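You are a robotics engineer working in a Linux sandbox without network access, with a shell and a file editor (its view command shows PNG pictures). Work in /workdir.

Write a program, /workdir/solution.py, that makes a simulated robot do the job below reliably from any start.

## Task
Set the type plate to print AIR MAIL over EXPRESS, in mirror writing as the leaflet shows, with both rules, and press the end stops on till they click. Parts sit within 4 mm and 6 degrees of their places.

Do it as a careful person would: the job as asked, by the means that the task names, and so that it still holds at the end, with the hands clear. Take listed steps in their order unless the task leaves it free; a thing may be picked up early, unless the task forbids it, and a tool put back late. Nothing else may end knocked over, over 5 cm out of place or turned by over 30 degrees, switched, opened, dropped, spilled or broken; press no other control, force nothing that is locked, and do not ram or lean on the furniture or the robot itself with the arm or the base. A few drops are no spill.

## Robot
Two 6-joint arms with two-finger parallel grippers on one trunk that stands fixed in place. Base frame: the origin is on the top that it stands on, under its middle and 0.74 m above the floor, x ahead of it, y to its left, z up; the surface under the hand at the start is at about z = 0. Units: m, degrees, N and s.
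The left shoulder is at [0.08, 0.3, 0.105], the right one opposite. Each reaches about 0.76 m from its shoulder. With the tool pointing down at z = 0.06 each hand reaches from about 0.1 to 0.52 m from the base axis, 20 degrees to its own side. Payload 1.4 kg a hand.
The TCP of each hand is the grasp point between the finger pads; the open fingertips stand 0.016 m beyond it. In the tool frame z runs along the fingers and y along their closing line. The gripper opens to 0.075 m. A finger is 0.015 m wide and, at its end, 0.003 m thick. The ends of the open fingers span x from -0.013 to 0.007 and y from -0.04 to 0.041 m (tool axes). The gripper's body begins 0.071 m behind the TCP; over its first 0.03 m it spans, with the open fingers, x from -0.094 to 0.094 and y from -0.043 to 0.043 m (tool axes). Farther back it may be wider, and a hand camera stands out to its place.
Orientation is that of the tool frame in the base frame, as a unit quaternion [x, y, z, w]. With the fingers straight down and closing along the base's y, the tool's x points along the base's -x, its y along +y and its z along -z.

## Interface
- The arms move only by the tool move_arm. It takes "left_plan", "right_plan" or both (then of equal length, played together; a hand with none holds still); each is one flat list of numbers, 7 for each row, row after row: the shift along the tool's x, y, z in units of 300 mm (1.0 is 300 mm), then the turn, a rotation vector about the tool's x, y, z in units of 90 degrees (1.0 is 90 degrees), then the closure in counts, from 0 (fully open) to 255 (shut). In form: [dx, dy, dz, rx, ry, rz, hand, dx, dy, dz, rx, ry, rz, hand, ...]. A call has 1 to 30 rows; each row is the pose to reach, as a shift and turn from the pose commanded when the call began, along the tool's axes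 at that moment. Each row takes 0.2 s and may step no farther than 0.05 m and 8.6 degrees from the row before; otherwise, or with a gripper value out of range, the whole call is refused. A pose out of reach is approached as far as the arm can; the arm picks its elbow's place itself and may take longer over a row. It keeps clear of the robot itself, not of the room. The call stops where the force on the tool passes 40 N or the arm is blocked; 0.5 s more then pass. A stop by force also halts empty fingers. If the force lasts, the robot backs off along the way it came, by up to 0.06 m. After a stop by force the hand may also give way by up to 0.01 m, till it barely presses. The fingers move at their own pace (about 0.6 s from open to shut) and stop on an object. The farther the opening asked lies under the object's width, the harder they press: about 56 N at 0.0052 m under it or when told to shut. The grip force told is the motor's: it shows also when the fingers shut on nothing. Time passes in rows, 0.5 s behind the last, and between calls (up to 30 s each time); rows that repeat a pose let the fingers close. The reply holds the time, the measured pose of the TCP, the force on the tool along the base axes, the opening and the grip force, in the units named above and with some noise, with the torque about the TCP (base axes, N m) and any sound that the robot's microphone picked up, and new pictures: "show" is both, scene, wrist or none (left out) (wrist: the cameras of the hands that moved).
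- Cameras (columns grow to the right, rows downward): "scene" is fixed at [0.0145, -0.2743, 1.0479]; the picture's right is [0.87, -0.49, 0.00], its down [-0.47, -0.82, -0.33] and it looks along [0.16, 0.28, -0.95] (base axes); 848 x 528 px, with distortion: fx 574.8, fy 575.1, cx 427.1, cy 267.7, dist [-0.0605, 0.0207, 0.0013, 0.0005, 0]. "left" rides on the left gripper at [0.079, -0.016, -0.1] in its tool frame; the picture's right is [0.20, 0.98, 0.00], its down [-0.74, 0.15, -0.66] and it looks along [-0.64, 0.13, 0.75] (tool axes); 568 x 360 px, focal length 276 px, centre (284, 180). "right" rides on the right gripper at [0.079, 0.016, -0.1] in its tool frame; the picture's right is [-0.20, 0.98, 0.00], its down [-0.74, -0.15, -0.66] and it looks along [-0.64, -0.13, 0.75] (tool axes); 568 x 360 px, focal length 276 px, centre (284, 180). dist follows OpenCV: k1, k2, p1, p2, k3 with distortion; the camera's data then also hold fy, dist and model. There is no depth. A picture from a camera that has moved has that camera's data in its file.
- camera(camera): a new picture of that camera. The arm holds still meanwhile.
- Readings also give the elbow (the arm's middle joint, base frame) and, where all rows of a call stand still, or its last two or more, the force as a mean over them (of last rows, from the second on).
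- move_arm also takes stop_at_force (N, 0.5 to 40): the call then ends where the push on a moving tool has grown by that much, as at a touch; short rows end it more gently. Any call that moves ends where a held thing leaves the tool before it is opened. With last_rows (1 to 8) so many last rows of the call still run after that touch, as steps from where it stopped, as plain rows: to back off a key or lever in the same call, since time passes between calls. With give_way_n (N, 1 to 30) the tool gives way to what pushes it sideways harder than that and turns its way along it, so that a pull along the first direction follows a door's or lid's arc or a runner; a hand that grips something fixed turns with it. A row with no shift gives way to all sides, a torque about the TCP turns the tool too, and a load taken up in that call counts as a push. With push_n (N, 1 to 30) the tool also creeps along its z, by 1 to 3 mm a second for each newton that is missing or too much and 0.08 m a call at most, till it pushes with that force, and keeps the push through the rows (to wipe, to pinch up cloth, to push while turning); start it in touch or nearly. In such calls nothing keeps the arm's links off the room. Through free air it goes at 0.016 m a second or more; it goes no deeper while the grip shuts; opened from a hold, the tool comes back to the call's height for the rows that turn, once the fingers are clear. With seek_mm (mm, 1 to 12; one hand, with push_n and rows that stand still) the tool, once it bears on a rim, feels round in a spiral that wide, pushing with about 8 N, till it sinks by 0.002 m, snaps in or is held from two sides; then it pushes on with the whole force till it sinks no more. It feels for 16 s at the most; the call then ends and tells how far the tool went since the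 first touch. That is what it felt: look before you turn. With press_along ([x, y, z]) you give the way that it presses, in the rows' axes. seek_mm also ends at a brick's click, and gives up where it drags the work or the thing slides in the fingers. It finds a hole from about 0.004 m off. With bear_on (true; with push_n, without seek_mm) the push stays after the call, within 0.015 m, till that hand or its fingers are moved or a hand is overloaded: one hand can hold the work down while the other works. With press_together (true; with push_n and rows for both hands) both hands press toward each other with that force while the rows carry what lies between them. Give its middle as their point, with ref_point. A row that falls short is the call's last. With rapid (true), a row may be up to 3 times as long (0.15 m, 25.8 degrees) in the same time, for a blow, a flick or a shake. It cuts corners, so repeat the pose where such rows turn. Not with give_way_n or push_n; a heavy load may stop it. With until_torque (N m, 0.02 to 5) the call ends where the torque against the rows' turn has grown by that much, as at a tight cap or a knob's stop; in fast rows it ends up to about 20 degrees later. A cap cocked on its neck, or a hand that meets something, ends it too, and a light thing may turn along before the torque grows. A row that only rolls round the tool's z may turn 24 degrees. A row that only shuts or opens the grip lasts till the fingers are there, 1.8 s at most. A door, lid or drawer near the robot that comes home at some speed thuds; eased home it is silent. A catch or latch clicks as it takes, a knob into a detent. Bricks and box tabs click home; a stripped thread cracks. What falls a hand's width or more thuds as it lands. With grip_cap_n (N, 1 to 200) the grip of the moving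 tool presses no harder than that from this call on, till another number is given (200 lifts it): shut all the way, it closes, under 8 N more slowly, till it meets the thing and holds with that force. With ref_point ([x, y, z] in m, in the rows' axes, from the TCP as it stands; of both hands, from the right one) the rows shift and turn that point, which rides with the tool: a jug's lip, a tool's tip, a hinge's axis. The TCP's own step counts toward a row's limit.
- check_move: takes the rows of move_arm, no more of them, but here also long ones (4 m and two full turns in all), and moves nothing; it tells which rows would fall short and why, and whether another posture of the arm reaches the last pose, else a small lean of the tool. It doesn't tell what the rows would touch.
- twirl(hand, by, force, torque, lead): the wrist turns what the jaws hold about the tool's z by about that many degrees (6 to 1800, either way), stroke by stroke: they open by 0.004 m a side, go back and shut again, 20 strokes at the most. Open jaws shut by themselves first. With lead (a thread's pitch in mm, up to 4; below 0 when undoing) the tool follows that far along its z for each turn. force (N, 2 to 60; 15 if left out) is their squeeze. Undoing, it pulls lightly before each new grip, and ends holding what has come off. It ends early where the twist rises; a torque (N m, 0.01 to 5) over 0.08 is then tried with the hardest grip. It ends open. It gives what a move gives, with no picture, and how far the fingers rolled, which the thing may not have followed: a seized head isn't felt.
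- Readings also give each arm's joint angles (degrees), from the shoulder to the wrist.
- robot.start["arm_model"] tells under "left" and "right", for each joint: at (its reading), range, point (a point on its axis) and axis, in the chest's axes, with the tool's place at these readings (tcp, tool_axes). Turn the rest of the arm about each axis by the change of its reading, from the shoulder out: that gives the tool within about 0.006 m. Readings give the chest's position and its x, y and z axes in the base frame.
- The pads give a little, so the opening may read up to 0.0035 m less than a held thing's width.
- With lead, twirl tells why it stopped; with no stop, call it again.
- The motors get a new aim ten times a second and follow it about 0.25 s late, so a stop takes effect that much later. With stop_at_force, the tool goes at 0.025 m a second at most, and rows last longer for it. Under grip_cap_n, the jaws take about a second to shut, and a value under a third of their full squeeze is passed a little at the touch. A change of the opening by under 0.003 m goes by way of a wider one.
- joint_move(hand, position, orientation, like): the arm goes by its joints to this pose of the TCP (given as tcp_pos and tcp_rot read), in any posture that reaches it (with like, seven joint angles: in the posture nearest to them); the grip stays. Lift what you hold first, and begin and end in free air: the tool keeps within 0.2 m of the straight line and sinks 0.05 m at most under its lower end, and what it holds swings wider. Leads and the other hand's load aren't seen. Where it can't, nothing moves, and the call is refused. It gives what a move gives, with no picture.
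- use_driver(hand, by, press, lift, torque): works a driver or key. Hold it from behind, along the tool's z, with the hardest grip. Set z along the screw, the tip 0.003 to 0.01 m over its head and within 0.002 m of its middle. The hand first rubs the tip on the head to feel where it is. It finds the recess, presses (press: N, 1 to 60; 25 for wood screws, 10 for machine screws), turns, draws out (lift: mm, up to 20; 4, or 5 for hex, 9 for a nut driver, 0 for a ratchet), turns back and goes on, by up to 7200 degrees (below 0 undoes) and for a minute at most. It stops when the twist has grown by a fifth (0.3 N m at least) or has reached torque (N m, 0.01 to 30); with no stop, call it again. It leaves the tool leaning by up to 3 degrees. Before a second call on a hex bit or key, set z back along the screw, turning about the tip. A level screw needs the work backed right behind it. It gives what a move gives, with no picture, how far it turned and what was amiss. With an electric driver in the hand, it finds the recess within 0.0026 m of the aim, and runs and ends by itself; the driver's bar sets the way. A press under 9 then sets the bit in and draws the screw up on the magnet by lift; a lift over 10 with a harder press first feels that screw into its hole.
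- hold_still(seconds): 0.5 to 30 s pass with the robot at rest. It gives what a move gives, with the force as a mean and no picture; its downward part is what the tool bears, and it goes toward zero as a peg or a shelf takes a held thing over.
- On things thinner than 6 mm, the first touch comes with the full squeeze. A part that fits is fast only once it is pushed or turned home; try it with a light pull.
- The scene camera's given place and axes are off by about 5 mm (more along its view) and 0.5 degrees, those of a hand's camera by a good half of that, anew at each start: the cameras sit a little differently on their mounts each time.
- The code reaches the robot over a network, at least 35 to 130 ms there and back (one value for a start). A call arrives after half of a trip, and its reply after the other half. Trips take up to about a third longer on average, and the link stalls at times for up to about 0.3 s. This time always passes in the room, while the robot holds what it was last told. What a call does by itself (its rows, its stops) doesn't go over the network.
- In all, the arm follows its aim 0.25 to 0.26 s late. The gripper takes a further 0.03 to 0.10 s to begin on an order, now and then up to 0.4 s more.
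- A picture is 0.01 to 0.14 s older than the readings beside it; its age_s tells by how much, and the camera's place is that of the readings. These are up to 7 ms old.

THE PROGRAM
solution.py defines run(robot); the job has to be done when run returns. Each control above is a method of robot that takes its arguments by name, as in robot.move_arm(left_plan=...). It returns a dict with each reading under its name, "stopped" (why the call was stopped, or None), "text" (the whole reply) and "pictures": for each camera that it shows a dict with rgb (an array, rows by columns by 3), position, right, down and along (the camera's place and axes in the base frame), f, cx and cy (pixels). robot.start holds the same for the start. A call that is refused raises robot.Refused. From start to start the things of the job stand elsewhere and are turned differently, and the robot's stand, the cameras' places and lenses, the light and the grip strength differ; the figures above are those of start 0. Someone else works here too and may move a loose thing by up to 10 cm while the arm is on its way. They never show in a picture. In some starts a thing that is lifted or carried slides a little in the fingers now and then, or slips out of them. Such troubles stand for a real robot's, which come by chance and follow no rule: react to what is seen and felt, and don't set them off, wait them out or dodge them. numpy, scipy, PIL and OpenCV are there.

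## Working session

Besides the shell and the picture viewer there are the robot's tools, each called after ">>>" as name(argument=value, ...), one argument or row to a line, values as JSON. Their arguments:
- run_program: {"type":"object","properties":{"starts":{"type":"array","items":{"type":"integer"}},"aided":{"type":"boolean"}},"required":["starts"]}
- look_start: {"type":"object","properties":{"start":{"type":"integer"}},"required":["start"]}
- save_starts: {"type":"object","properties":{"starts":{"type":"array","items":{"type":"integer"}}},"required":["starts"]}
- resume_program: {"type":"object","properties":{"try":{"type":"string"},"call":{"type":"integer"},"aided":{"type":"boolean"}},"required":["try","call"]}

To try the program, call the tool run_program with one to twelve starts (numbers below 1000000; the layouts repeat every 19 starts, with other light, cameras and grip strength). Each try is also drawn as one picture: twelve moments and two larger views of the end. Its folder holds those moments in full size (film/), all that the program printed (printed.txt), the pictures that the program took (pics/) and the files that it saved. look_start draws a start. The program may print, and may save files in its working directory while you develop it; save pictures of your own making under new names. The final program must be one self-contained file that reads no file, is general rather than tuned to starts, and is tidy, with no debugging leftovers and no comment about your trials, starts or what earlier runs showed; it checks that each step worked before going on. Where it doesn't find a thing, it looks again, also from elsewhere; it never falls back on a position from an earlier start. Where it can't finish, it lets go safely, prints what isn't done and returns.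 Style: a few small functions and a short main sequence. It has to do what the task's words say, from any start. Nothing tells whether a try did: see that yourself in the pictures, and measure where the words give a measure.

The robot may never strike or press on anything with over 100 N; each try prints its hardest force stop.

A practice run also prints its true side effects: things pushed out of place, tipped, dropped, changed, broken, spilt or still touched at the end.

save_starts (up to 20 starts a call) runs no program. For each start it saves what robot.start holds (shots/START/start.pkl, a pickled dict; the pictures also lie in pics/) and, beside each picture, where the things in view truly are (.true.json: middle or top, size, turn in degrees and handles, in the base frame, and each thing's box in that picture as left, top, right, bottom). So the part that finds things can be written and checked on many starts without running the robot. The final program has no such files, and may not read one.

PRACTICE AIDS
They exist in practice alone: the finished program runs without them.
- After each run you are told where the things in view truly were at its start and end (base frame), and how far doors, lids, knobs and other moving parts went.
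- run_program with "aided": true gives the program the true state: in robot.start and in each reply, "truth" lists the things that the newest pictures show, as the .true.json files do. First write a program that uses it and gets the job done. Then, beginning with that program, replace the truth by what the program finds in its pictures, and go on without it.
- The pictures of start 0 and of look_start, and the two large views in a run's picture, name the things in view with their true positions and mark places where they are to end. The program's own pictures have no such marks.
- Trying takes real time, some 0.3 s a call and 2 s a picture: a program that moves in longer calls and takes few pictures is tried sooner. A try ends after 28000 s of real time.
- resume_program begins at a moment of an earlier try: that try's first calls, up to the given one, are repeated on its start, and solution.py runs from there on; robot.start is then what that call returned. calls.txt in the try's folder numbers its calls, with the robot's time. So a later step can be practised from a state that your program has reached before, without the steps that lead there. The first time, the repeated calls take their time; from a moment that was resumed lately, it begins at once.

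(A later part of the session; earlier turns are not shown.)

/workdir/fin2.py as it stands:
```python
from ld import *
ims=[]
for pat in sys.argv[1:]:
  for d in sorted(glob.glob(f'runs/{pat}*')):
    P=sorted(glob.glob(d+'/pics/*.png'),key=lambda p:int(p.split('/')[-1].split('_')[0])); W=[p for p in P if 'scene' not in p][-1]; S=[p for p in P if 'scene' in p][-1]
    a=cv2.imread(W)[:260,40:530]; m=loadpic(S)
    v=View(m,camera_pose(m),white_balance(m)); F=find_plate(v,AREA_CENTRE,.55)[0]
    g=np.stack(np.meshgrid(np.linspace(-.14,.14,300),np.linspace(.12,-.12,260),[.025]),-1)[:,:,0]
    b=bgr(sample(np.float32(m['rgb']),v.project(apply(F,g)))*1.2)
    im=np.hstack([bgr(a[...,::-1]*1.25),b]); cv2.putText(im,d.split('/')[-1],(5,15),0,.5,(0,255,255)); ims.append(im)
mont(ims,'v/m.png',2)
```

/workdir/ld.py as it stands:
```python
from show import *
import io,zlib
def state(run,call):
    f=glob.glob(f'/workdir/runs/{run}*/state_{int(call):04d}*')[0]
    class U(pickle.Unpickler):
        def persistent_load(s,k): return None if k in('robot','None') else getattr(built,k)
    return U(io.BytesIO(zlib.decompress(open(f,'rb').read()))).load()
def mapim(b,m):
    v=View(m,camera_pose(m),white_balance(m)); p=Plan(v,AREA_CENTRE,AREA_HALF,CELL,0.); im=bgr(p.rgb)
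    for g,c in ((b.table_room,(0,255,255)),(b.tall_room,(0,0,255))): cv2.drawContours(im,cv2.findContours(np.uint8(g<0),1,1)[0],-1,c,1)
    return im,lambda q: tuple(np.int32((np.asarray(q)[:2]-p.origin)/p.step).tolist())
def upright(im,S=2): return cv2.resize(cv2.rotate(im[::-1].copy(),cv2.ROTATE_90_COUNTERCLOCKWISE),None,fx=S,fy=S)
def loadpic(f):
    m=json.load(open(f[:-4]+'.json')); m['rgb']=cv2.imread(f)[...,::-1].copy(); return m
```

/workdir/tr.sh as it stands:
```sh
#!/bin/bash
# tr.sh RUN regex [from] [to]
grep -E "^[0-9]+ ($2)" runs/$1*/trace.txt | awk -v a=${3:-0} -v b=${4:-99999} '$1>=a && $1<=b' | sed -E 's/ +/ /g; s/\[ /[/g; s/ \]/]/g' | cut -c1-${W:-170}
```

>>> resume_program(
  try="runs/055_start16",
  call=634,
)

```text
start 16: the program ran to its end; ended at 1502 s after 190 calls; force stops 0; side effects: none; picture: runs/058_start16/film.png
truly, at the start (base frame, m): type plate middle [0.49, 0.032, 0.011], turned 91.0 degrees; letter a type block middle [0.206, 0.236, 0.012], turned -17.0 degrees; letter i type block middle [0.455, 0.239, 0.012], turned 77.0 degrees; letter r type block middle [0.153, 0.02, 0.012], turned 70.0 degrees; blank type block middle [0.811, -0.113, 0.01], turned 24.0 degrees; letter m type block middle [0.31, -0.005, 0.012], turned 78.0 degrees; letter a type block middle [0.078, 0.15, 0.012], turned 82.0 degrees; letter i type block middle [0.255, -0.174, 0.012], turned 149.0 degrees; letter l type block middle [0.201, 0.09, 0.012], turned 147.0 degrees; letter e type block middle [0.368, 0.077, 0.012], turned 161.0 degrees; letter x type block middle [0.476, 0.184, 0.012], turned -173.0 degrees; letter p type block middle [0.655, 0.223, 0.012], turned -165.0 degrees; letter r type block middle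 [0.132, 0.172, 0.012], turned -152.0 degrees; letter e type block middle [0.269, 0.043, 0.012], turned 105.0 degrees; letter s type block middle [0.705, 0.012, 0.012], turned -3.0 degrees; letter s type block middle [0.592, -0.215, 0.012], turned -141.0 degrees
truly, at the end (base frame, m): type plate middle [0.49, 0.032, 0.011], turned 91.0 degrees; letter a type block middle [0.462, 0.114, 0.021], turned 91.0 degrees; letter i type block middle [0.464, -0.006, 0.021], turned -89.0 degrees; letter r type block middle [0.463, 0.074, 0.021], turned 91.0 degrees; blank type block middle [0.463, 0.054, 0.019], turned -89.0 degrees; letter m type block middle [0.463, 0.034, 0.021], turned 91.0 degrees; letter a type block middle [0.464, 0.014, 0.021], turned 91.0 degrees; letter i type block middle [0.463, 0.094, 0.021], turned 91.0 degrees; letter l type block middle [0.465, -0.027, 0.021], turned 91.0 degrees; letter e type block middle [0.516, 0.025, 0.021], turned 91.0 degrees; letter x type block middle [0.514, 0.085, 0.021], turned 91.0 degrees; letter p type block middle [0.515, 0.065, 0.021], turned 91.0 degrees; letter r type block middle [0.515, 0.045, 0.021], turned 91.0 degrees; letter e type block middle [0.515, 0.105, 0.021], turned 91.0 degrees; letter s type block middle [0.517, -0.016, 0.021], turned 92.0 degrees; letter s type block middle [0.516, 0.005, 0.021], turned -89.0 degrees
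Setback: the hand does not get to the part.
The plate is set.
```

```bash
cd /workdir; python3 fin2.py 058 2>&1 | tail -3 | cut -c1-200; W=150 ./tr.sh 058 "setback|plan|seek|stroke|part|plate|sunk" | cut -c1-170 | head -70
```

```text
1 seek L t=1154.0 rule(0.346,-0.001,-90) 89 1.00 [-0.2 0.7 -0. 0. -0. 0.1]
2 part L t=1154.0 rule(0.347,-0.001,-90) 91 0.99 [0.7 0.5 -2.5 0. 1.2 0.3]
3 part L t=1156.0 rule(0.347,-0.002,-90) 77 1.00 [-0.5 0.6 -1.1 -0. 0.5 0.2]
4 part L t=1157.5 rule(0.347,-0.001,-90) 82 0.94 [0.8 1. -2.2 -0.7 0.8 0.4]
8 plan L t=1160.6 4.20 (0.737,0.084,65) [-114.5 100. 0.] (0.692,0.253,-5)
10 seek L t=1171.1 rule(0.785,0.201,40) 22 1.00 [20.5 -8.8 0. -0. 0. 0.7]
11 part L t=1171.1 rule(0.806,0.208,41) 22 1.00 [1.7 -0.2 -0.8 -0.7 -0.3 0.3]
12 plan L t=1171.1 3.47 (0.739,0.101,56) [-55.6 66.9 0.] (0.771,0.237,8)
14 seek L t=1175.5 rule(0.806,0.208,41) 34 1.00 [0.2 -0.8 -0. -0. -0. -0.6]
15 part L t=1175.5 rule(0.807,0.207,40) 34 1.00 [2. -0.7 -1.2 -0.3 -0.4 0.3]
16 stroke L t=1181.5 0.00 [-1. -0.3 -1.2] [-2.3, 0.1, -0.1]
17 stroke L t=1183.7 0.00 [-0.4 -0. -0.3] [-0.1, 0.2, -0.6]
18 stroke L t=1185.2 0.00 [-0.1 -0.1 -0.3] [-0.7, -0.3, -0.3]
19 stroke L t=1186.5 0.00 [-0.1 0.5 -0.1] [0.1, 1.0, 0.2]
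20 stroke L t=1187.5 0.00 [-0.2 -0.5 0.5] [1.5, -0.5, -1.0]
21 stroke L t=1188.5 0.48 [-0.3 -0.1 -0.] [-0.2, 0.2, 0.4]
22 stroke L t=1190.2 0.27 [0.4 -0.6 -3.] [0.4, -0.3, -1.6]
23 stroke L t=1191.8 0.00 [-0.2 0. -2.1] [-1.5, 1.2, -0.1]
24 stroke L t=1193.5 0.00 [-0.2 -0.4 -2.4] [1.2, -0.5, 0.0]
25 stroke L t=1195.2 0.00 [-1.1 0.5 -2.3] [0.2, -0.2, 0.1]
26 stroke L t=1197.0 0.00 [0.2 0.1 -0.5] [1.2, 0.0, -1.5]
27 stroke L t=1198.9 0.00 [-0.4 0.3 -0.] [0.0, 0.3, -0.9]
28 stroke L t=1200.5 0.00 [-0.6 -0. 1.7] [-1.0, 0.9, -0.4]
33 seek L t=1238.3 rule(0.780,0.248,11) 102 0.99 [7. 2.4 -0. 0. 0. -0.3]
34 part L t=1238.3 rule(0.783,0.252,11) 102 0.99 [3.4 -0.9 -0.2 0.1 0.1 -0.]
35 part L t=1240.5 rule(0.787,0.251,11) 86 0.97 [0.1 -0.2 -1.1 0.2 0.3 -0.1]
36 part L t=1242.0 rule(0.786,0.251,10) 58 0.91 [1.4 0.2 0. 0.4 -0.2 -0.1]
42 seek L t=1262.9 stop(0.700,0.104,150) 28 0.97 [-10.8 -14.4 0. -0. 0. -0.]
43 part L t=1262.9 stop(0.717,0.111,150) 29 1.00 [1.9 0.4 1. -0.2 0.5 -0.]
44 part L t=1265.3 stop(0.716,0.111,150) 30 1.00 [1.5 -0.7 0.7 0.1 0.6 -0.]
45 part L t=1266.8 stop(0.716,0.112,150) 28 0.93 [0.3 1.9 0.6 0. 0.6 -0.]
46 part L t=1268.1 stop(0.716,0.110,150) 29 0.97 [0.8 0.4 0.6 -0.2 0.6 0.]
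47 part L t=1269.4 stop(0.716,0.110,150) 28 0.93 [1.1 1. 1.1 -0.2 0.7 0.]
48 part L t=1271.0 stop(0.717,0.108,150) 28 0.93 [2.4 -0. -0. -0.3 0.2 0.]
49 setback the hand does not get to the part
54 seek L t=1292.3 stop(0.714,0.110,-30) 26 0.93 [2.1 -0.6 0. -0. -0. 0.]
55 part L t=1292.3 stop(0.716,0.108,-30) 27 1.00 [-1.8 -0.3 1.1 -0.2 -0.8 0.]
56 part L t=1294.4 stop(0.715,0.108,-30) 30 1.00 [-1.7 -0.1 0.5 -0.2 -0.5 -0.]
57 part L t=1296.1 stop(0.715,0.109,-30) 29 0.97 [-0.8 0.1 0.4 0. -0.5 0.]
63 part L t=1316.0 rule(0.345,-0.001,90) 81 0.99 [-0.3 -0.9 0.3 -0. -0.2 -0.1]
64 part L t=1317.9 rule(0.346,-0.002,90) 82 0.95 [0.5 -0.3 -0.3 0.1 -0.2 0.1]
65 part L t=1319.5 rule(0.347,-0.001,90) 87 0.95 [0. -0.1 -0.6 0.3 -0.3 0.1]
70 plate L t=1324.6 142 0.98 0.96 [1. -0.1 -0.3 -0.1 0.1 0.]
72 plate L t=1326.2 103 0.94 0.92 [0.5 -0.2 0.2 -0.1 0.1 0.2]
75 plate L t=1327.8 86 0.93 0.88 [0.7 0.3 -2. 0. -0. -0.]
78 plate L t=1330.5 45 0.82 0.60 [-1.9 -0.2 0.5 -0.3 0.1 -0.1]
79 sunk L t=1330.5 [0.8 0.1 -0.1 0.1 -0.1 0.2] [1.8, 0.1, 4.3]
81 seek L t=1340.0 rule(0.480,0.178,180) 90 0.98 [8.3 -0.9 -0. -0. -0. 1.]
82 part L t=1340.0 rule(0.472,0.179,-179) 90 0.98 [-0.6 -0.2 -0.8 -0.2 -0.2 0.]
83 part L t=1342.3 rule(0.472,0.179,-179) 93 0.96 [-0.9 -0.7 -1.3 0.2 -0.4 0.2]
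84 part L t=1343.8 rule(0.472,0.179,-179) 66 0.90 [0.3 -0.6 0.1 -0.2 -0.1 0.1]
89 plate L t=1350.7 142 0.74 0.73 [-2.4 0.8 -0.2 0.1 0. -0.4]
91 plate L t=1352.3 122 0.67 0.57 [-0.6 0.3 0.4 -0.1 0.2 -0.]
94 plate L t=1353.6 120 0.67 0.62 [1.2 -0.8 0. -0.1 0.1 0.1]
97 plate L t=1355.2 94 0.56 0.51 [0.6 -0.7 0.2 -0. 0.2 0.]
100 plate L t=1356.5 102 0.60 0.55 [0.1 0.2 -0.8 0. 0.1 -0.]
103 plate L t=1357.8 100 0.58 0.52 [-0.2 -0.4 0.7 -0.1 0.2 0.]
106 plate L t=1359.1 101 0.58 0.52 [0.3 0. -0.2 -0. 0. -0.]
109 plate L t=1361.8 83 0.50 0.46 [-0.9 -0.6 1.3 -0.2 1. 0.2]
110 sunk L t=1361.8 [-0.6 -0.6 -0.2 -0.3 -0.2 0.] [0.9, 0.1, 2.2]
112 part R t=1379.5 stop(0.350,0.132,30) 30 1.00 [-0.3 -0.7 0.8 0.1 -0.5 0.]
113 part R t=1381.5 stop(0.351,0.131,30) 30 1.00 [-0.3 0.2 0.5 -0. -0.8 -0.]
114 part R t=1382.9 stop(0.351,0.131,30) 30 1.00 [-0.6 0.6 0.6 -0.2 -0.7 -0.]
119 plate R t=1389.0 69 0.96 0.95 [-0.3 0. -0.3 0. 0. -0.3]
121 plate R t=1390.5 54 1.00 1.00 [0. -0.1 0.2 -0.1 0. 0.]
123 plate R t=1391.9 50 0.98 0.92 [-0.2 -0.2 0.3 0. -0.1 -0.]
125 plate R t=1394.3 47 0.94 0.75 [-0.1 -0.3 -0.3 0.2 0. 0.1]
126 plate R t=1394.3 47 0.94 0.75 [0. 0.1 -0.1 0.2 0. 0.1]
129 plate R t=1397.0 51 1.00 1.00 [-0.5 -0.1 -0.2 -0.1 -0. -0.4]
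131 plate R t=1398.4 48 0.98 0.91 [-0.7 -0.4 0.6 -0.1 -0. -0.1]
```

View /workdir/runs/058_start16/film.png

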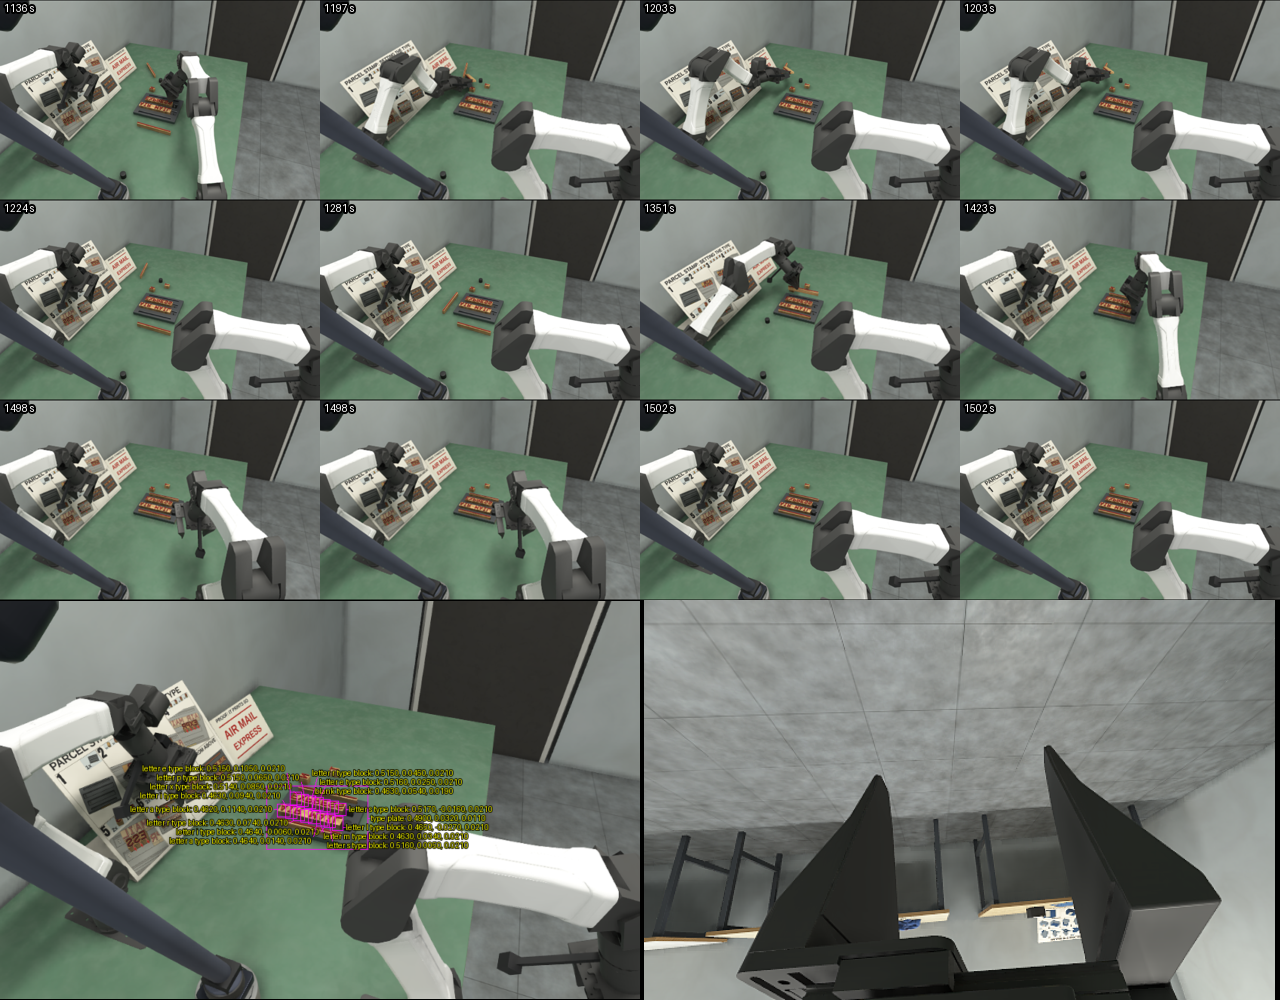

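View /workdir/v/m.png

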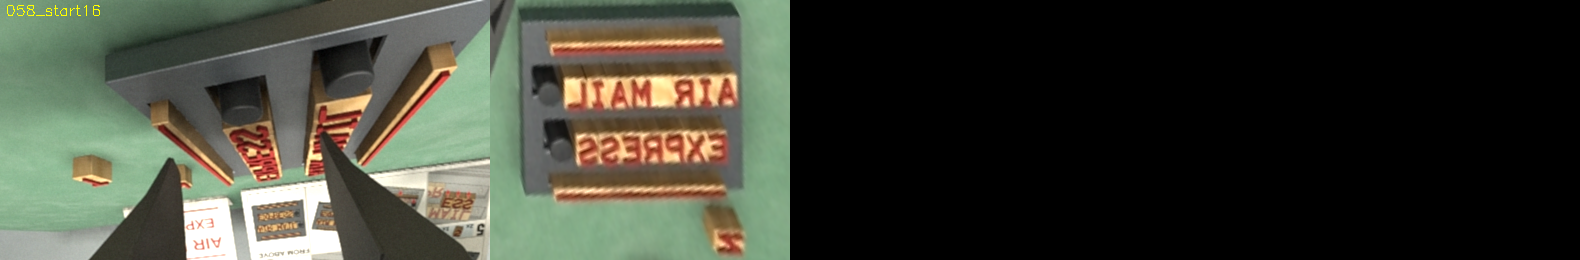

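```bash
cd /workdir; cat src/k_job.py
```

```text
# ---------------------------------------------------------------- the job

def setting_order():
    """Each part with its pose on the plate, in the leaflet's order: the lines from the right, rules, end stops."""
    steps = []
    for line, (_, wall, middle, _) in zip(TEXT, CHANNELS):
        steps += [(kind, shift(wall - (k + 0.5) * PITCH, middle, PLATE_FLOOR)) for k, kind in enumerate(line)]
    steps += [("rule", shift(0, middle, PLATE_FLOOR)) for middle in CHANNELS[2:, 2]]
    return steps + [("stop", shift(*pin, PLATE_FLOOR)) for pin in PINS]


class Job:
    def __init__(self, robot):
        self.robot, self.bench = robot, Bench()
        self.arms = [Setter(robot, name, self.bench) for name in SIDES]
        self.survey(robot.start["pictures"]["scene"])

    def survey(self, picture=None):
        """Bring the map up to date from the fixed camera."""
        picture = picture or self.robot.camera(camera="scene")["pictures"]["scene"]
        arms = [body for arm in self.arms for body in arm_bodies(arm.side, arm.joints)]
        view = View(picture, camera_pose(picture), white_balance(picture)).without(arms)
        if self.bench.note_plate(view):
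            for arm in self.arms:
                arm.doubt_calibration()
        self.bench.note_ground(view)
        self.bench.note_parts(view, AREA_CENTRE, 0.65)
        trace("survey", self.bench)

    def prepare(self):
        """Move the arms out of the fixed camera's view, map the table and calibrate the arms."""
        for arm in self.arms:
            arm.lift()
            arm.move(tucked_pose(arm.side, arm.joints[0]))
        self.survey()
        self.stand_back()
        if self.bench.plate is None:
            raise Setback("the plate is not in sight")
        for arm in self.nearest_first(self.bench.plate[:3, 3]):
            self.use(arm)
        return True

    def nearest_first(self, point):
        return sorted(self.arms, key=lambda arm: np.linalg.norm(arm_root(arm.side) - point))

    def stand_back(self):
        """Empty the hands, park the arms and take stock."""
        for arm in self.arms:
            arm.lift()
            if arm.held:
                self.survey()
                arm.lay_aside()
        for arm in self.arms:
            arm.park()
        self.survey()
        return True

    def use(self, arm):
        for other in self.arms:
            if other is not arm:
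                other.park()
        if not arm.calibrated:
            arm.calibrate()
        return arm

    def candidates(self, kind):
        """Loose parts of this kind, or else the toppled block that is likeliest to be one; and whether they are upright.

        A letter that lies face down looks like the blank, which is the one that has been there longest.
        """
        parts = sorted(self.bench.parts, key=lambda part: part.since)
        blanks = [part for part in parts if part.kind == "blank"]
        blank = blanks[:all(part.kind != "blank" for part in self.bench.placed)]
        upright = blank if kind == "blank" else [part for part in parts if part.kind == kind]
        if upright or kind not in BLOCK_KINDS:
            return upright, True
        return [part for part in parts if part.seen_close and part.kind in ("blank", *TOPPLED) and part not in blank][-1:], False

    def inspect(self, point, aside=0.0):
        arm = min(self.arms, key=lambda arm: plan_look(arm, self.bench, point, 0.07, aside)[0])
        self.use(arm).inspect(point, aside)

    def search(self, kind, count, aside):
        """Look for parts of this kind with the fixed camera, then with the hands: at doubtful blocks, then everywhere."""
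        self.stand_back()
        blocks = [part for part in self.bench.parts if kind in BLOCK_KINDS and part.kind in BLOCK_KINDS]
        likely = [BLOCK_KINDS.index(other) for other in (kind, "blank", *TOPPLED) if blocks]
        blocks.sort(key=lambda part: -part.evidence[likely].max() / part.evidence.max())
        grid = np.mgrid[0.14:0.7:0.13, -0.52:0.53:0.13, 0:1].reshape(3, -1).T
        grid = sorted(grid[map_value(self.bench.table_room, grid) > 0], key=lambda point: np.linalg.norm(point - self.bench.plate[:3, 3]))
        for point in [part.place for part in blocks if aside or not part.seen_close] + grid:
            if len(self.candidates(kind)[0]) >= count:
                return
            self.inspect(point, aside)

    def find(self, kind, count=1):
        for aside in (0, 50 * DEG, -50 * DEG):
            if len(self.candidates(kind)[0]) < count:
                self.search(kind, count, aside)
            if len(self.candidates(kind)[0]) >= count:
                return self.candidates(kind)
        raise Hopeless(f"no {kind} is found")

    def choose(self, parts, use, aim):
        """The cheapest move that the robot finds clear of itself."""
        for _ in range(15):
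            move = plan_move(self.bench, self.arms, parts, use, aim)
            trace("move", move)
            if move.cost > TOO_COSTLY:
                break
            arm = self.use(move.arm)
            arm.open_to(move.grip.opening(move.skew))
            barred = [tool for tool in (move.tool(move.frame), move.goal @ move.grip.tool) if not arm.reaches(tool)]
            if not barred:
                return move
            self.bench.failures += [(arm, tool, 10) for tool in barred]
        raise Setback("the part is out of reach")

    def make_move(self, parts, use, aim):
        """Put one of these parts to its use, or bring it one move nearer to that; whether it has been used."""
        move, failures = self.choose(parts, use, aim), self.bench.failures
        failures.append((move.arm, move.tool(move.frame), 2))
        move.arm.pick(move)
        failures[-1] = (move.arm, move.goal @ move.grip.tool, 2)
        if move.use == "set":
            move.arm.set_in(aim)
        elif move.use == "rake":
            move.arm.rake(aim)
        elif move.use == "roll":
            move.arm.roll_over(move.goal)
        else:
            move.arm.put_down(move.goal)
        failures.pop()
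        return move.use == use

    def rake(self, parts, rules):
        """Sweep the nearest of these far parts nearer with another one of these rules; a letter is read first."""
        part = min(parts, key=lambda part: remoteness(self.arms, part))
        kind, rules = part.kind, [rule for rule in rules if rule is not part]
        if kind in GLYPHS:
            self.inspect(part.place)
        if part in self.bench.parts and part.kind == kind and self.make_move(rules, "rake", part):
            self.stand_back()
            self.inspect(part.place)

    def steps_left(self):
        return setting_order()[len(self.bench.placed):]

    def count_left(self, kind):
        return sum(other == kind for other, _ in self.steps_left())

    def due(self):
        """The like parts to move next, whether they are upright, and their slot.

        Remote rules and stops are fetched before a rule is set, while there still is one to rake with.
        """
        steps = self.steps_left()
        for kind, slot in steps * (steps[0][0] == "rule"):
            count = self.count_left(kind)
            part = sorted(self.find(kind, count)[0], key=lambda part: remoteness(self.arms, part))[count - 1]
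            if remoteness(self.arms, part) > REMOTE:
                return [part], True, slot
        return *self.find(steps[0][0]), steps[0][1]

    def place_next(self):
        """Bring the next part into its slot, or one move nearer to it; whether it is in."""
        stray = self.bench.dropped and self.use(self.nearest_first(self.bench.plate[:3, 3])[0]).find_stray()
        self.bench.dropped = bool(stray)
        parts, upright, slot = ([stray], False, None) if stray else self.due()
        rules = self.count_left("rule")
        if rules > (parts[0].kind == "rule") and all(out_of_reach(self.arms, self.bench, part) for part in parts):
            self.rake(parts, self.find("rule", rules)[0])
            return False
        return self.make_move(parts, "set" if upright else "roll", slot) and upright

    def persist(self, step):
        """Repeat a step till it is done, standing back after each setback; False if that leads nowhere."""
        troubled = False
        for _ in range(24):
            try:
                if troubled:
                    troubled = not self.stand_back()
                if step():
                    return True
            except (Setback, self.robot.Refused) as trouble:
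                print(f"Setback: {trouble}.")
                trace("setback", trouble)
                troubled = True
            except Hopeless as trouble:
                print(f"Giving up: {trouble}.")
                break
        return False


def run(robot):
    job = Job(robot)
    going = job.persist(job.prepare)
    while going and job.steps_left():
        going = job.persist(job.place_next)
    job.persist(job.stand_back)
    print("The plate is set." if going else "Not set: " + ", ".join(kind for kind, _ in job.steps_left()))
```

```bash
cd /workdir; cat src/j_hand.py
```

```text
# ---------------------------------------------------------------- looking, picking and setting

TRAVEL_HEIGHT = 75 * MM
NUDGES = np.array([[0, 0], [0, 0], [0, 0.7], [0, -0.7], [0, 0], [-1, 0], [1, 0], [-1, 1], [1, -1], [-1, -1], [1, 1]]) * MM
PLATE_LOOKS = [(0.11, 0, 0.04), (0.09, 35 * DEG, 0.04), (0.08, -35 * DEG, 0.04), (0.13, 15 * DEG, 0.08), (0.1, -15 * DEG, 0)]
EXACT = np.array([0.3 * MM] * 3 + [0.1 * DEG] * 3)


class Setback(Exception):
    """A step has not worked; the job goes on from a fresh look."""


class Hopeless(Exception):
    """A step cannot be done."""


def between_pads(seen, planned):
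    """Pose of a part in the tool frame once the pads have centred and squared it."""
    change = untwist(seen @ inv(planned))
    frame = pose(turn(change[3:] * [0, 1, 0]) @ planned[:3, :3], seen[:3, 3])
    frame[1, 3] = planned[1, 3]
    return frame


class Setter(Arm):
    """An arm that looks at, picks, carries and sets parts."""

    def __init__(self, robot, name, bench):
        super().__init__(robot, name)
        self.bench, self.widest = bench, 75 * DEG
        self.parked = self.calibrated = False
        self.held = self.hold = self.grasp = self.width = self.plate = None

    @property
    def holding(self):
        return self.read("opening") > min(self.width, 2 * self.held.shape.half.min()) - 5 * MM

    def check(self, fine, trouble):
        if not fine:
            raise Setback(trouble)

    def lift(self):
        if self.tool[2, 3] < TRAVEL_HEIGHT - 10 * MM:
            self.rise(TRAVEL_HEIGHT + 5 * MM - self.tool[2, 3], step=10 * MM)
        if self.adrift:
            self.anchor()

    def travel(self, goal, look=True):
        self.parked = False
        self.lift()
        self.check(self.move(*plan_path(self, self.bench, goal), rest=2 * look, look=look), "the way is blocked")

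    def park(self):
        """Draw the hand in toward the arm's axis and swing it outward; after meeting something, less far."""
        if self.parked:
            return
        swing = max(polar(self.side, self.tool)[0] * self.side, -50 * DEG)
        self.travel(tucked_pose(self.side, swing * self.side), look=False)
        try:
            self.travel(tucked_pose(self.side, parking_swing(self, self.bench, self.widest)), look=False)
        except Setback:
            self.widest = max(self.joints[0] * self.side - 20 * DEG, 0)
            raise
        self.parked = True

    def look_at(self, point, height, aside=0.0, back=0.0):
        """Take a steep look at a point, if that is within reach."""
        cost, tool = plan_look(self, self.bench, point, height, aside, back)
        if cost < 3:
            self.travel(tool)
        return cost < 3

    def reaches(self, tool):
        """Whether the hand gets down to this pose without meeting the robot, with a little to spare."""
        nearer = shift(*unit((arm_root(self.side) - tool[:3, 3]) * [1, 1, 0]) * 4 * MM) @ tool
        return not any(self.falls_short(*plan_path(self, self.bench, drawn_back(tool, HOVER))[::-3][::-1], tool, nearer)[-3:])

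    def take_plate(self, fit):
        """Correct the arm's calibration, or else the map, by a fit of the plate, and keep the plate as this hand sees it."""
        trace("plate", self, fit.hits, fit.share, fit.least_share, untwist(inv(self.bench.plate) @ fit.frame))
        if fit.hits < 16 or fit.share < 0.5 or fit.least_share < 0.3:
            self.calibrated = False
            raise Setback("the plate is not where it was")
        seen = inv(self.tool) @ fit.frame
        self.calibration.learn(self.joints, fit, self.bench.plate, EXACT)
        self.plate = self.tool @ seen
        self.bench.plate = levelled(self.plate)

    def table_view(self):
        """The present view without the held part."""
        return self.view().without([apply(self.tool @ self.hold, self.held.shape.hull)] if self.held else [])

    def see_plate(self):
        sight = self.table_view(), self.bench.plate, IN_SIGHT / [1, 1, 1, 2, 2, 2]
        fit = self.bench.fit_plate(*sight)
        self.take_plate(fit if fit.hits >= 28 else self.bench.fit_plate(*sight, scant=True))

    def search_plate(self):
        """Look for the plate near its place on the map; while it is empty, weigh which way round it lies."""
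        bench, fits = self.bench, self.bench.seek_plate(self.view())
        trace("way round", self, [(fit.hits, round(float(fit.share), 2)) for fit in fits])
        if max(fit.share for fit in fits) < 0.8:
            return False
        bench.way_round += fits[0].hits - fits[-1].hits
        if bench.way_round < 0:
            bench.plate, bench.way_round, fits = bench.plate @ HALF_TURN, -bench.way_round, fits[::-1]
        self.take_plate(fits[0])
        return True

    def calibrate(self):
        """Learn the arm's errors from three good looks at the plate."""
        good = 0
        for height, aside, back in PLATE_LOOKS:
            good += good < 3 and self.look_at(self.bench.plate[:3, 3], height, aside, back) and self.search_plate()
        self.check(good >= 2, "the plate is not where it was")
        self.calibrated = True

    def strays_from(self, point, *look):
        if not self.look_at(point, *look):
            return []
        self.see_plate()
        return self.bench.find_strays(self.view())

    def find_stray(self):
        """Look at the plate from several sides for a block that has fallen on it, then at that block from above."""
        for look in PLATE_LOOKS[:3]:
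            for stray in self.strays_from(self.bench.plate[:3, 3], *look):
                for part in self.strays_from(stray.place, 0.085, look[1], 0.02):
                    self.bench.parts = [other for other in self.bench.parts if not other.matches(part)]
                    return part
        return None

    def doubt_calibration(self):
        self.calibration.covariance, self.calibrated = self.calibration.prior, False

    def see_parts(self, point, half=0.13):
        """Bring the map up to date from the present picture; returns the parts seen."""
        return self.bench.note_parts(self.table_view(), point, half)

    def inspect(self, point, aside=0.0):
        """Look at the table round this point from near by; returns the parts seen."""
        return self.see_parts(point, 0.2) if self.look_at(point, 0.07, aside) else []

    def see_part(self, part, reaches):
        """Refine the pose of a part on the table, and learn from it how the hand stands to the table."""
        if part.astray:
            return False
        fit = fit_edges(self.table_view(), part.shape.edges, part.frame, IN_SIGHT, reaches)
        trace("part", self, part, fit.hits, fit.share, untwist(inv(part.frame) @ fit.frame))
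        if fit.share < 0.55:
            return False
        seen = inv(self.tool) @ fit.frame
        self.calibration.learn(self.joints, fit, levelled(fit.frame), [0.01, 0.01, (1 if part.kind in GLYPHS else 5) * MM, DEG, DEG, 0.1])
        frame = fit_edges(self.table_view(), part.shape.edges, levelled(self.tool @ seen), ON_TABLE, (4, 3, 2)).frame
        part.frame = flat_pose(*frame[:2, 3], yaw_of(part.frame if part.kind == "stop" else frame))
        part.seen_close = True
        return True

    def view_of(self, frame, plate):
        """The present view without the set parts that stand before this pose."""
        view = self.view()
        eye = view.camera[:2, 3]
        nearest = np.linalg.norm(frame[:2, 3] - eye) - 8 * MM
        return view.without([hull for hull in self.bench.placed_hulls(plate) if np.linalg.norm(hull.mean(0)[:2] - eye) < nearest])

    def see_held(self, widely=False):
        """Follow the part in the fingers, at the distance from the camera that it had at the grip; whether it has stayed."""
        self.check(self.holding, "the part has slipped out")
        frame, grasp = self.tool @ self.hold, self.tool @ self.grasp
        view = self.view_of(frame, self.bench.plate)
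        sight, closing = unit(apply(inv(frame), view.camera[:3, 3]) - UP * BODY), self.hold[1, :3]
        across = np.cross(sight, closing)
        leeway = np.diag(np.r_[0, 0, 0, 0.005 + 0.005 * np.abs(closing)] ** 2)
        leeway[:3, :3] = sum(np.outer(way, way) for way in (3 * MM * across, 0.3 * MM * sight, 0.7 * MM * closing))
        fits = [fit_edges(view, self.held.shape.edges, grasp, leeway, (5, 3, 2), frame @ shift(*across * slide * MM))
                for slide in ((0, -3, 3, -6, 6, -9, 9) if widely else (0,))]
        fit = max(fits, key=lambda fit: fit.hits if fit is not fits[0] else 1.3 * fit.hits + 3)
        self.hold = inv(self.tool) @ fit.frame
        trace("held", self, [fit.hits for fit in fits], fit.share, untwist(inv(self.grasp) @ self.hold))
        return np.linalg.norm((self.hold - self.grasp)[:3, 3]) < 4 * MM and (fit.share > 0.25 or not widely)

    def seek_part(self, part):
        """Fit a part that may lie a little way from its place on the map; whether it is there."""
        view, steps = self.table_view(), (0, -12 * MM, 12 * MM)
        guesses = [part.frame @ shift(x, y) for x, y in itertools.product(steps, steps)]
        fit = max((fit_edges(view, part.shape.edges, guess, ON_TABLE, (8, 5, 3, 2)) for guess in guesses), key=lambda fit: fit.hits)
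        trace("seek", self, part, fit.hits, fit.share, untwist(inv(part.frame) @ fit.frame))
        if fit.hits >= 10 and fit.share > 0.7:
            part.frame = levelled(fit.frame)
        return fit.hits >= 10 and fit.share > 0.7

    def recognise(self, part):
        """Make sure that the part under the hand is the one expected; whether its outline fits."""
        kind = part.kind
        if unit(self.view().camera[:3, 3] - part.place)[2] < STEEP:
            self.seek_part(part)
        self.see_parts(part.place)
        self.check(part in self.bench.parts and part.kind == kind, "the part is not the one expected")
        return self.see_part(part, (10, 6, 4, 2))

    def approach(self, move):
        """Hover over a part and make sure that it is the one expected, lying as expected."""
        part, part.frame = move.part, move.frame
        self.travel(drawn_back(move.tool(part.frame), HOVER))
        if part.astray:
            return
        if not self.recognise(part) and not move.toppled:
            if part not in self.inspect(part.place):
                self.bench.forget(part)
            raise Setback("the part is not where it was")
        change = untwist(inv(move.frame) @ part.frame)
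        self.check(np.linalg.norm(change[:2]) < 20 * MM and abs(change[5]) < 12 * DEG, "the part lies otherwise")

    def descend(self, move):
        """Bring the open fingers round the part by sight; the pose of a toppled one is known only roughly."""
        for height in (17 * MM, 0, 0, 0, 0):
            target = drawn_back(move.tool(move.part.frame), height)
            self.check(self.move(target, step=10 * MM, rest=2, look=True), "the way down is blocked")
            self.check(self.see_part(move.part, (8, 4, 3, 2)) or move.toppled, "the part has moved")
            if (np.abs(self.tool - move.tool(move.part.frame))[:3, 3] < 2.5 * MM).all():
                return
        self.check(move.part.astray, "the hand does not get to the part")

    def pick(self, move):
        part, grip = move.part, move.grip
        opening = grip.opening(move.skew) + 10 * MM * part.astray
        self.open_to(opening)
        self.approach(move)
        self.descend(move)
        self.hold = self.grasp = between_pads(inv(self.tool) @ part.frame @ grip.swing(move.skew), inv(grip.tool))
        trace("grasp", self, untwist(grip.tool @ self.grasp))
        self.grip(0)
        trace("grip", self, 1000 * (self.read("opening") - grip.width))
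        self.width = self.read("opening") + MM
        if abs(self.width - grip.width) > (14 if move.toppled else 3) * MM:
            self.grip(opening)
            raise Setback("the grip has missed")
        self.held = part
        self.bench.forget(part)
        self.send([drawn_back(self.command, HOVER)], step=15 * MM, rest=1, look=True)
        self.see_held(widely=True)

    def let_go(self):
        """Open a little, so as to touch no neighbour, and draw back."""
        self.grip(self.width + 9 * MM)
        part, self.held = self.held, None
        self.rise(22 * MM, step=11 * MM)
        self.open_to(FULL_OPENING)
        self.rise(8 * MM, rest=3, look=True)
        return part

    def put_down(self, spot):
        self.travel(drawn_back(spot @ inv(self.hold), HOVER))
        self.see_held(widely=True)
        self.move(raised(spot @ inv(self.hold), 8 * MM))
        self.move(raised(spot @ inv(self.hold), -3 * MM), step=4 * MM)
        self.held.put_at(levelled(self.tool @ self.hold))
        self.held.regrips += 1
        self.bench.parts.append(self.held)
        self.let_go()

    def roll_over(self, spot):
        """Put the held part down on an edge, so that it falls on its next face, and see what shows then."""
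        part = self.held
        self.put_down(spot)
        self.bench.forget(part)
        self.inspect(spot[:3, 3] * [1, 1, 0])

    def sweep(self, frames):
        """Take the held rule through these poses, lower by as much as its end has stayed too high."""
        lower = 0.0
        for frame in frames:
            if not self.move(raised(frame, -lower) @ inv(self.hold), step=4 * MM, rest=1):
                break
            aimed, reached = apply(np.array([frame, self.tool @ self.hold]), self.held.shape.hull)[..., 2].min(-1)
            trace("stroke", self, 1000 * lower, (apply(self.tool @ self.hold, (.08, 0, .02)) - apply(frame, (.08, 0, .02))) * 1000, self.read("wrist_force"))
            lower = max(0.7 * lower + reached - aimed, 0.0)
        self.rise(60 * MM, step=10 * MM)

    def rake(self, part):
        """Lower the end of the held rule behind a part that no grip reaches, and sweep the part nearer."""
        for _ in range(2):
            cost, start, way, end = plan_stroke(self, self.bench, part, Grip(inv(self.hold), self.width))
            trace("plan", self, cost, start, way * 1000, end)
            self.check(cost < TOO_COSTLY, "the part is out of reach")
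            self.travel(shift(*unit(way)[:2] * 90 * MM, 75 * MM) @ start @ inv(self.hold))
            self.move(self.tool, rest=3, look=True)
            self.check(self.see_held(widely=True), "the rule has slid in the fingers")
            planned = part.place
            self.check(self.seek_part(part) and self.see_part(part, (4, 3, 2)), "the part is not where it was")
        start, end = shift(*part.place - planned) @ [start, end]
        self.sweep([raised(start, height * MM) for height in (45, 20, 8, 0, 0, 0)]
                   + [shift(*share * way) @ start for share in (0.15, 0.3, 0.45, 0.6, 0.8, 1, 0.9)])
        self.bench.forget(part)
        part.frame = end

    def lay_aside(self):
        """Put what the hand still holds down on a free spot."""
        if self.holding:
            frames, room = self.bench.free_frames(self.held.kind)
            cost = grip_cost(self, self.bench, frames, Grip(inv(self.hold), self.width))
            self.put_down(frames.reshape(-1, 4, 4)[(cost + lying_cost(self.bench, frames, room)).argmin()])
        else:
            self.held, self.bench.dropped = None, True
        self.grip(FULL_OPENING)

    def miss(self, target):
        """How far the held part is seen to be from a pose on the plate."""
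        high = target[2, 3] > PLATE_FLOOR + RELIEF
        if high or self.held.kind != "stop":
            self.check(self.see_held(widely=high), "the part has slid in the fingers")
        self.see_plate()
        return untwist(inv(self.plate @ target) @ self.tool @ self.hold)

    def bring(self, target, step=10 * MM):
        self.move(self.plate @ target @ inv(self.hold), step=step, rest=2, look=True)
        return self.miss(target)

    def aim(self, target, tolerance):
        """Bring the held part to a pose over the plate by sight; False if it rests on something."""
        for _ in range(6):
            miss = self.bring(target)
            trace("aim", self, miss)
            if (np.abs(miss) < tolerance).all() or miss[2] > 5 * MM:
                break
        return miss[2] < 5 * MM

    def sink(self, entry):
        """Lower the held block or rule into its channel; whether it is down."""
        length = self.held.shape.half[0]
        along = 0.8 * MM if self.held.kind == "rule" else 2 * MM
        height = (12.5 if self.held.kind == "rule" else 11) * MM
        if not self.aim(raised(entry, height), [along, 0.8 * MM, 2 * MM, 0.03, 0.03, min(0.025, 0.6 * MM / length)]):
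            return False
        self.rise(-height - 7 * MM, step=2 * MM, look=True)
        miss = self.miss(entry)
        trace("sunk", self, miss, self.read("wrist_force"))
        return miss[2] + abs(miss[4]) * length < 4 * MM

    def close_up(self, slot):
        """Slide the held block along its channel till it lies against its neighbour."""
        self.rise(6 * MM, look=True)
        for _ in range(5):
            miss = self.miss(slot)
            trace("slide", self, miss, self.read("wrist_force"))
            if miss[0] > -1.0 * MM:
                return
            self.send([shift(*self.plate[:3, 0] * (2 * MM - miss[0])) @ self.command], step=2 * MM, rest=1, look=True)

    def press_on(self, slot):
        """Lower the held end stop over its pin and press it home; whether it clicked."""
        if not self.aim(raised(slot, 17 * MM), [1.2 * MM, 1.2 * MM, 2.5 * MM, 0.03, 0.03, 1]):
            return False
        above_tip = self.bring(raised(slot, 5 * MM), 2 * MM)[2] + 5 * MM - PIN_HEIGHT
        trace("stop down", self, self.miss(slot), self.read("wrist_force"))
        if above_tip > -3 * MM:
            self.correct_range(above_tip if above_tip < 4 * MM else 0)
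            return False
        for force in (22, 32):
            self.send([], rest=5, push_n=force, seek_mm=2, press_along=(self.tool[:3, :3].T @ -UP).tolist(), look=True)
            trace("stop pressed", self, "snap" in self.reply["text"], self.miss(slot), self.read("wrist_force"))
            if "snap" in self.reply["text"]:
                return True
        return False

    def correct_range(self, too_high):
        """A touch has shown the held part to be lower than it seems: it lies farther along the line of sight."""
        sight = self.hold[:3, 3] - self.mount[:3, 3]
        farther = shift(*sight * too_high / -(self.tool[2, :3] @ sight))
        self.hold, self.grasp = farther @ self.hold, farther @ self.grasp

    def entry(self, slot):
        """Where the held part goes down: a block leaves a gap to its neighbour."""
        if self.held.kind not in BLOCK_KINDS:
            return slot
        line = [part.place[0] - PITCH for part in self.bench.placed if abs(part.place[1] - slot[1, 3]) < 10 * MM]
        return shift(min(line + [slot[0, 3]]) - 5 * MM, *slot[1:3, 3])

    def set_in(self, slot):
        entry = self.entry(slot)
        self.travel(raised(self.bench.plate @ entry @ inv(self.hold), HOVER - 5 * MM))
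        self.miss(raised(entry, HOVER))
        seat = self.press_on if self.held.kind == "stop" else self.sink
        for nudge in NUDGES[:5 if self.held.kind in BLOCK_KINDS else None]:
            self.aim(raised(entry, 27 * MM), [2 * MM, 2 * MM, 3 * MM, 1, 1, 1])
            if seat(entry @ shift(*nudge)):
                break
            self.rise(20 * MM, step=8 * MM)
        else:
            raise Setback("the part does not go in")
        if self.held.kind in BLOCK_KINDS:
            self.close_up(slot)
        self.held.frame = slot
        self.bench.placed.append(self.let_go())
```

```bash
cd /workdir; cat src/h_bench.py
```

```text
# ---------------------------------------------------------------- the map of the table

AREA_CENTRE, AREA_HALF, CELL = np.array([0.3, 0.0]), 0.8, 5 * MM
IN_SIGHT = np.array([0.005] * 3 + [0.04] * 3)
ROUGHLY = 3 * IN_SIGHT
AREA_SHAPE = (round(2 * AREA_HALF / CELL) + 1,) * 2


def map_value(grid, points):
    cells = np.clip(np.round((points[..., :2] - AREA_CENTRE + AREA_HALF) / CELL).astype(int), 0, AREA_SHAPE[0] - 1)
    return grid[cells[..., 1], cells[..., 0]]


def distance_from(mask):
    """Each cell's distance from a region of the map; negative inside it."""
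    return (ndimage.distance_transform_edt(~mask) - ndimage.distance_transform_edt(mask)) * CELL if mask.any() else 1.0 + mask


def is_bare(view, part):
    """Whether the picture shows the table where this part should be; a rule may lie a little to either side."""
    half = part.shape.half * 0.6 + [0, 12 * MM * (part.kind == "rule")]
    grid = np.stack(np.meshgrid(*np.linspace(-half, half, 9).T, [6 * MM, 15 * MM]), -1).reshape(-1, 3)
    pixels = view.project(apply(part.frame, grid))
    clear = sample(view.clear, pixels) > 0.99
    return clear.mean() > 0.5 and is_green(sample(view.rgb, pixels))[clear].mean() > 0.8


class Bench:
    """What is known of the table: the plate, the parts set in it, the loose parts, free ground and tall things."""

    def __init__(self):
        self.plate, self.way_round, self.placed, self.parts = None, 0, [], []
        self.known, self.green, self.white = np.zeros((3,) + AREA_SHAPE, bool)
        self.free_room = self.tall_room = self.table_room = None
        self.failures, self.dropped = [], False

    def note_plate(self, view):
        """Find the plate in the fixed camera's view; once the hands have seen it, only a clear shift near by counts."""
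        centre, half = (self.plate[:3, 3], 0.26) if self.way_round else (AREA_CENTRE, 0.55)
        rough, score = find_plate(view, centre, half)
        if score < 1.5:
            return False
        frame = self.fit_outline(view, nearest_half_turn(rough, self.plate) if self.way_round else rough, ON_TABLE, (8, 5, 3))
        if self.way_round and (np.abs(untwist(inv(self.plate) @ frame)) < [10 * MM] * 3 + [3 * DEG] * 3).all():
            return False
        self.plate = frame
        return True

    def fit_outline(self, view, rough, leeway, reaches):
        return fit_edges(view.silhouettes().without(self.placed_hulls(rough)), plate_outline, rough, leeway, reaches).frame

    def seek_plate(self, view):
        """The best fit of the plate near its place on the map and, while it is empty, also the other way round."""
        rough = find_plate(view, self.plate[:3, 3], 0.25, yaw_of(self.plate) + YAWS[:5] - YAWS[2])[0]
        outline = self.fit_outline(view, rough, ROUGHLY, (48, 32, 24, 16, 16, 10, 6, 3))
        steps = np.arange(-20, 21, 5) if self.placed else (0, -4, 4)
        shifts = [shift(x * MM, y * MM) for x, y in itertools.product(steps, steps)]
        return [max((self.fit_plate(view, guess @ offset, ROUGHLY) for offset in shifts), key=lambda fit: fit.hits)
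                for guess in [outline] + [outline @ HALF_TURN] * (not self.placed)]

    def fit_plate(self, view, guess, leeway, scant=False):
        """Fit the plate by those of its edges that its parts leave in sight and by the nearer letters.

        Where those are scant, farther letters and the outlines of the complete lines count as well.
        """
        eye = apply(inv(guess), view.camera[:3, 3])
        rows = plate_edges(eye)
        rows = [rows[sample(view.without(self.placed_hulls(guess), 3).clear, view.project(apply(guess, rows[:, :3]))) > 0.99]]
        for part in self.placed:
            if part.kind in GLYPHS and unit(eye - part.place - UP * RELIEF)[2] > (0.25 if scant else 0.5):
                ink = part.shape.edges(eye - part.place)
                rows.append(ink[(ink[:, 9:] == RED).all(1)][::3] + np.r_[part.place, np.zeros(9)])
        if scant and len(self.placed) >= sum(map(len, TEXT)):
            rows += [line.edges(eye - place) + np.r_[place, np.zeros(9)] for line, place in LINES]
        return fit_edges(view, lambda _: np.vstack(rows), guess, leeway, (7, 5, 3, 2))

    def note_ground(self, view):
        """Map the bare table, where it ends, and the white boards that stand on it, also when a shadow falls on them."""
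        plan = Plan(view, AREA_CENTRE, AREA_HALF, CELL, 0.0)
        self.known |= plan.clear
        self.green[plan.clear] = plan.green[plan.clear]
        self.white = (self.white | plan.clear & ~plan.warm & (plan.bright > 140)) & ~self.green
        nearest = tuple(ndimage.distance_transform_edt(~self.known, return_distances=False, return_indices=True))
        table = np.uint8(self.green[nearest])
        if self.plate is not None:
            corners = apply(self.plate, box(*PLATE_HALF + 25 * MM, 0, 0))[:4, :2]
            cv2.fillConvexPoly(table, np.int32((corners - plan.origin) / CELL), 1)
        beyond = cv2.morphologyEx(1 - table, cv2.MORPH_OPEN, cv2.getStructuringElement(cv2.MORPH_ELLIPSE, (11, 11))) > 0
        white, boards = np.uint8(self.white & beyond), np.zeros(AREA_SHAPE, np.uint8)
        for outline in cv2.findContours(cv2.dilate(white, np.ones((3, 3))), cv2.RETR_EXTERNAL, cv2.CHAIN_APPROX_SIMPLE)[0]:
            if cv2.contourArea(outline) * CELL ** 2 > 0.006:
                cv2.fillConvexPoly(boards, cv2.convexHull(outline), 1)
        self.tall_room, self.table_room = distance_from(beyond & (boards > 0)[nearest]), distance_from(beyond)
        self.free_room = distance_from(~ndimage.median_filter(self.green, 3))

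    def note_parts(self, view, centre, half):
        """Bring the loose parts round this point up to date; returns those that were seen."""
        if self.plate is not None:
            view = view.without([apply(self.plate, PLATE_HULL)] + self.placed_hulls(self.plate), 0)
        seen = []
        for found in find_parts(view, centre, half):
            found.seen_close = view.pixel_size(found.place) < MM and unit(view.camera[:3, 3] - found.place)[2] > STEEP
            part = next((part for part in self.parts if part.matches(found)), found)
            if part is found:
                self.parts.append(found)
            else:
                part.merge(found)
            seen.append(part)
        self.parts = [part for part in self.parts if (part in seen or not is_bare(view, part)) and not self.overlaps(part)]
        return [part for part in seen if part in self.parts]

    def find_strays(self, view):
        """The blocks that have fallen on the plate."""
        view, foot = view.without(self.placed_hulls(self.plate)), PLATE_FLOOR + 2 * MM
        found = find_blocks(view, Plan(view, self.plate[:3, 3], 0.13, 2 * MM, foot + 0.6 * BODY), foot)
        return [part for part in found if box_distance(part.place, self.plate, PLATE_HULL) < 5 * MM]

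    def overlaps(self, part):
        """Whether the plate, a rule or the foot of an arm is where this part seemed to be."""
        boxes = [(rule.frame, rule.shape.hull) for rule in self.parts if rule.kind == "rule" and part.kind != "rule"]
        boxes += [(self.plate, PLATE_HULL)] * (self.plate is not None)
        boxes += [(shift(*arm_root(side)[:2]), ARM_FOOT) for side in SIDES.values()]
        return any(box_distance(part.place, frame, hull) < 8 * MM for frame, hull in boxes)

    def forget(self, part):
        self.parts = [other for other in self.parts if other is not part]

    def placed_hulls(self, plate):
        return [apply(plate @ part.frame, part.shape.hull) for part in self.placed]

    def room(self, points, but=None):
        """Distance from these points to all that lies on the table."""
        boxes = [(part.frame, part.shape.hull) for part in self.parts if part is not but] + [(self.plate, PLATE_HULL)]
        boxes += [(self.plate @ part.frame, part.shape.hull) for part in self.placed]
        return np.min([box_distance(points, frame, hull) for frame, hull in boxes], 0)

    def free_frames(self, kind):
        """Poses on the bare table, twelve yaws for each spot, and the room that a part would have in them."""
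        spots = np.mgrid[0.12:0.66:0.045, -0.54:0.55:0.045].reshape(2, -1).T
        spots = spots[map_value(self.free_room, spots) > 30 * MM]
        frames = np.array([[flat_pose(*spot, yaw) for yaw in YAWS[::6]] for spot in spots]).reshape(-1, 12, 4, 4)
        points = apply(frames, SHAPES[kind].outline)
        room = np.minimum(map_value(self.free_room, points), self.room(points)).min(-1)
        keep = room.max(1) > 18 * MM
        return frames[keep], room[keep]
```

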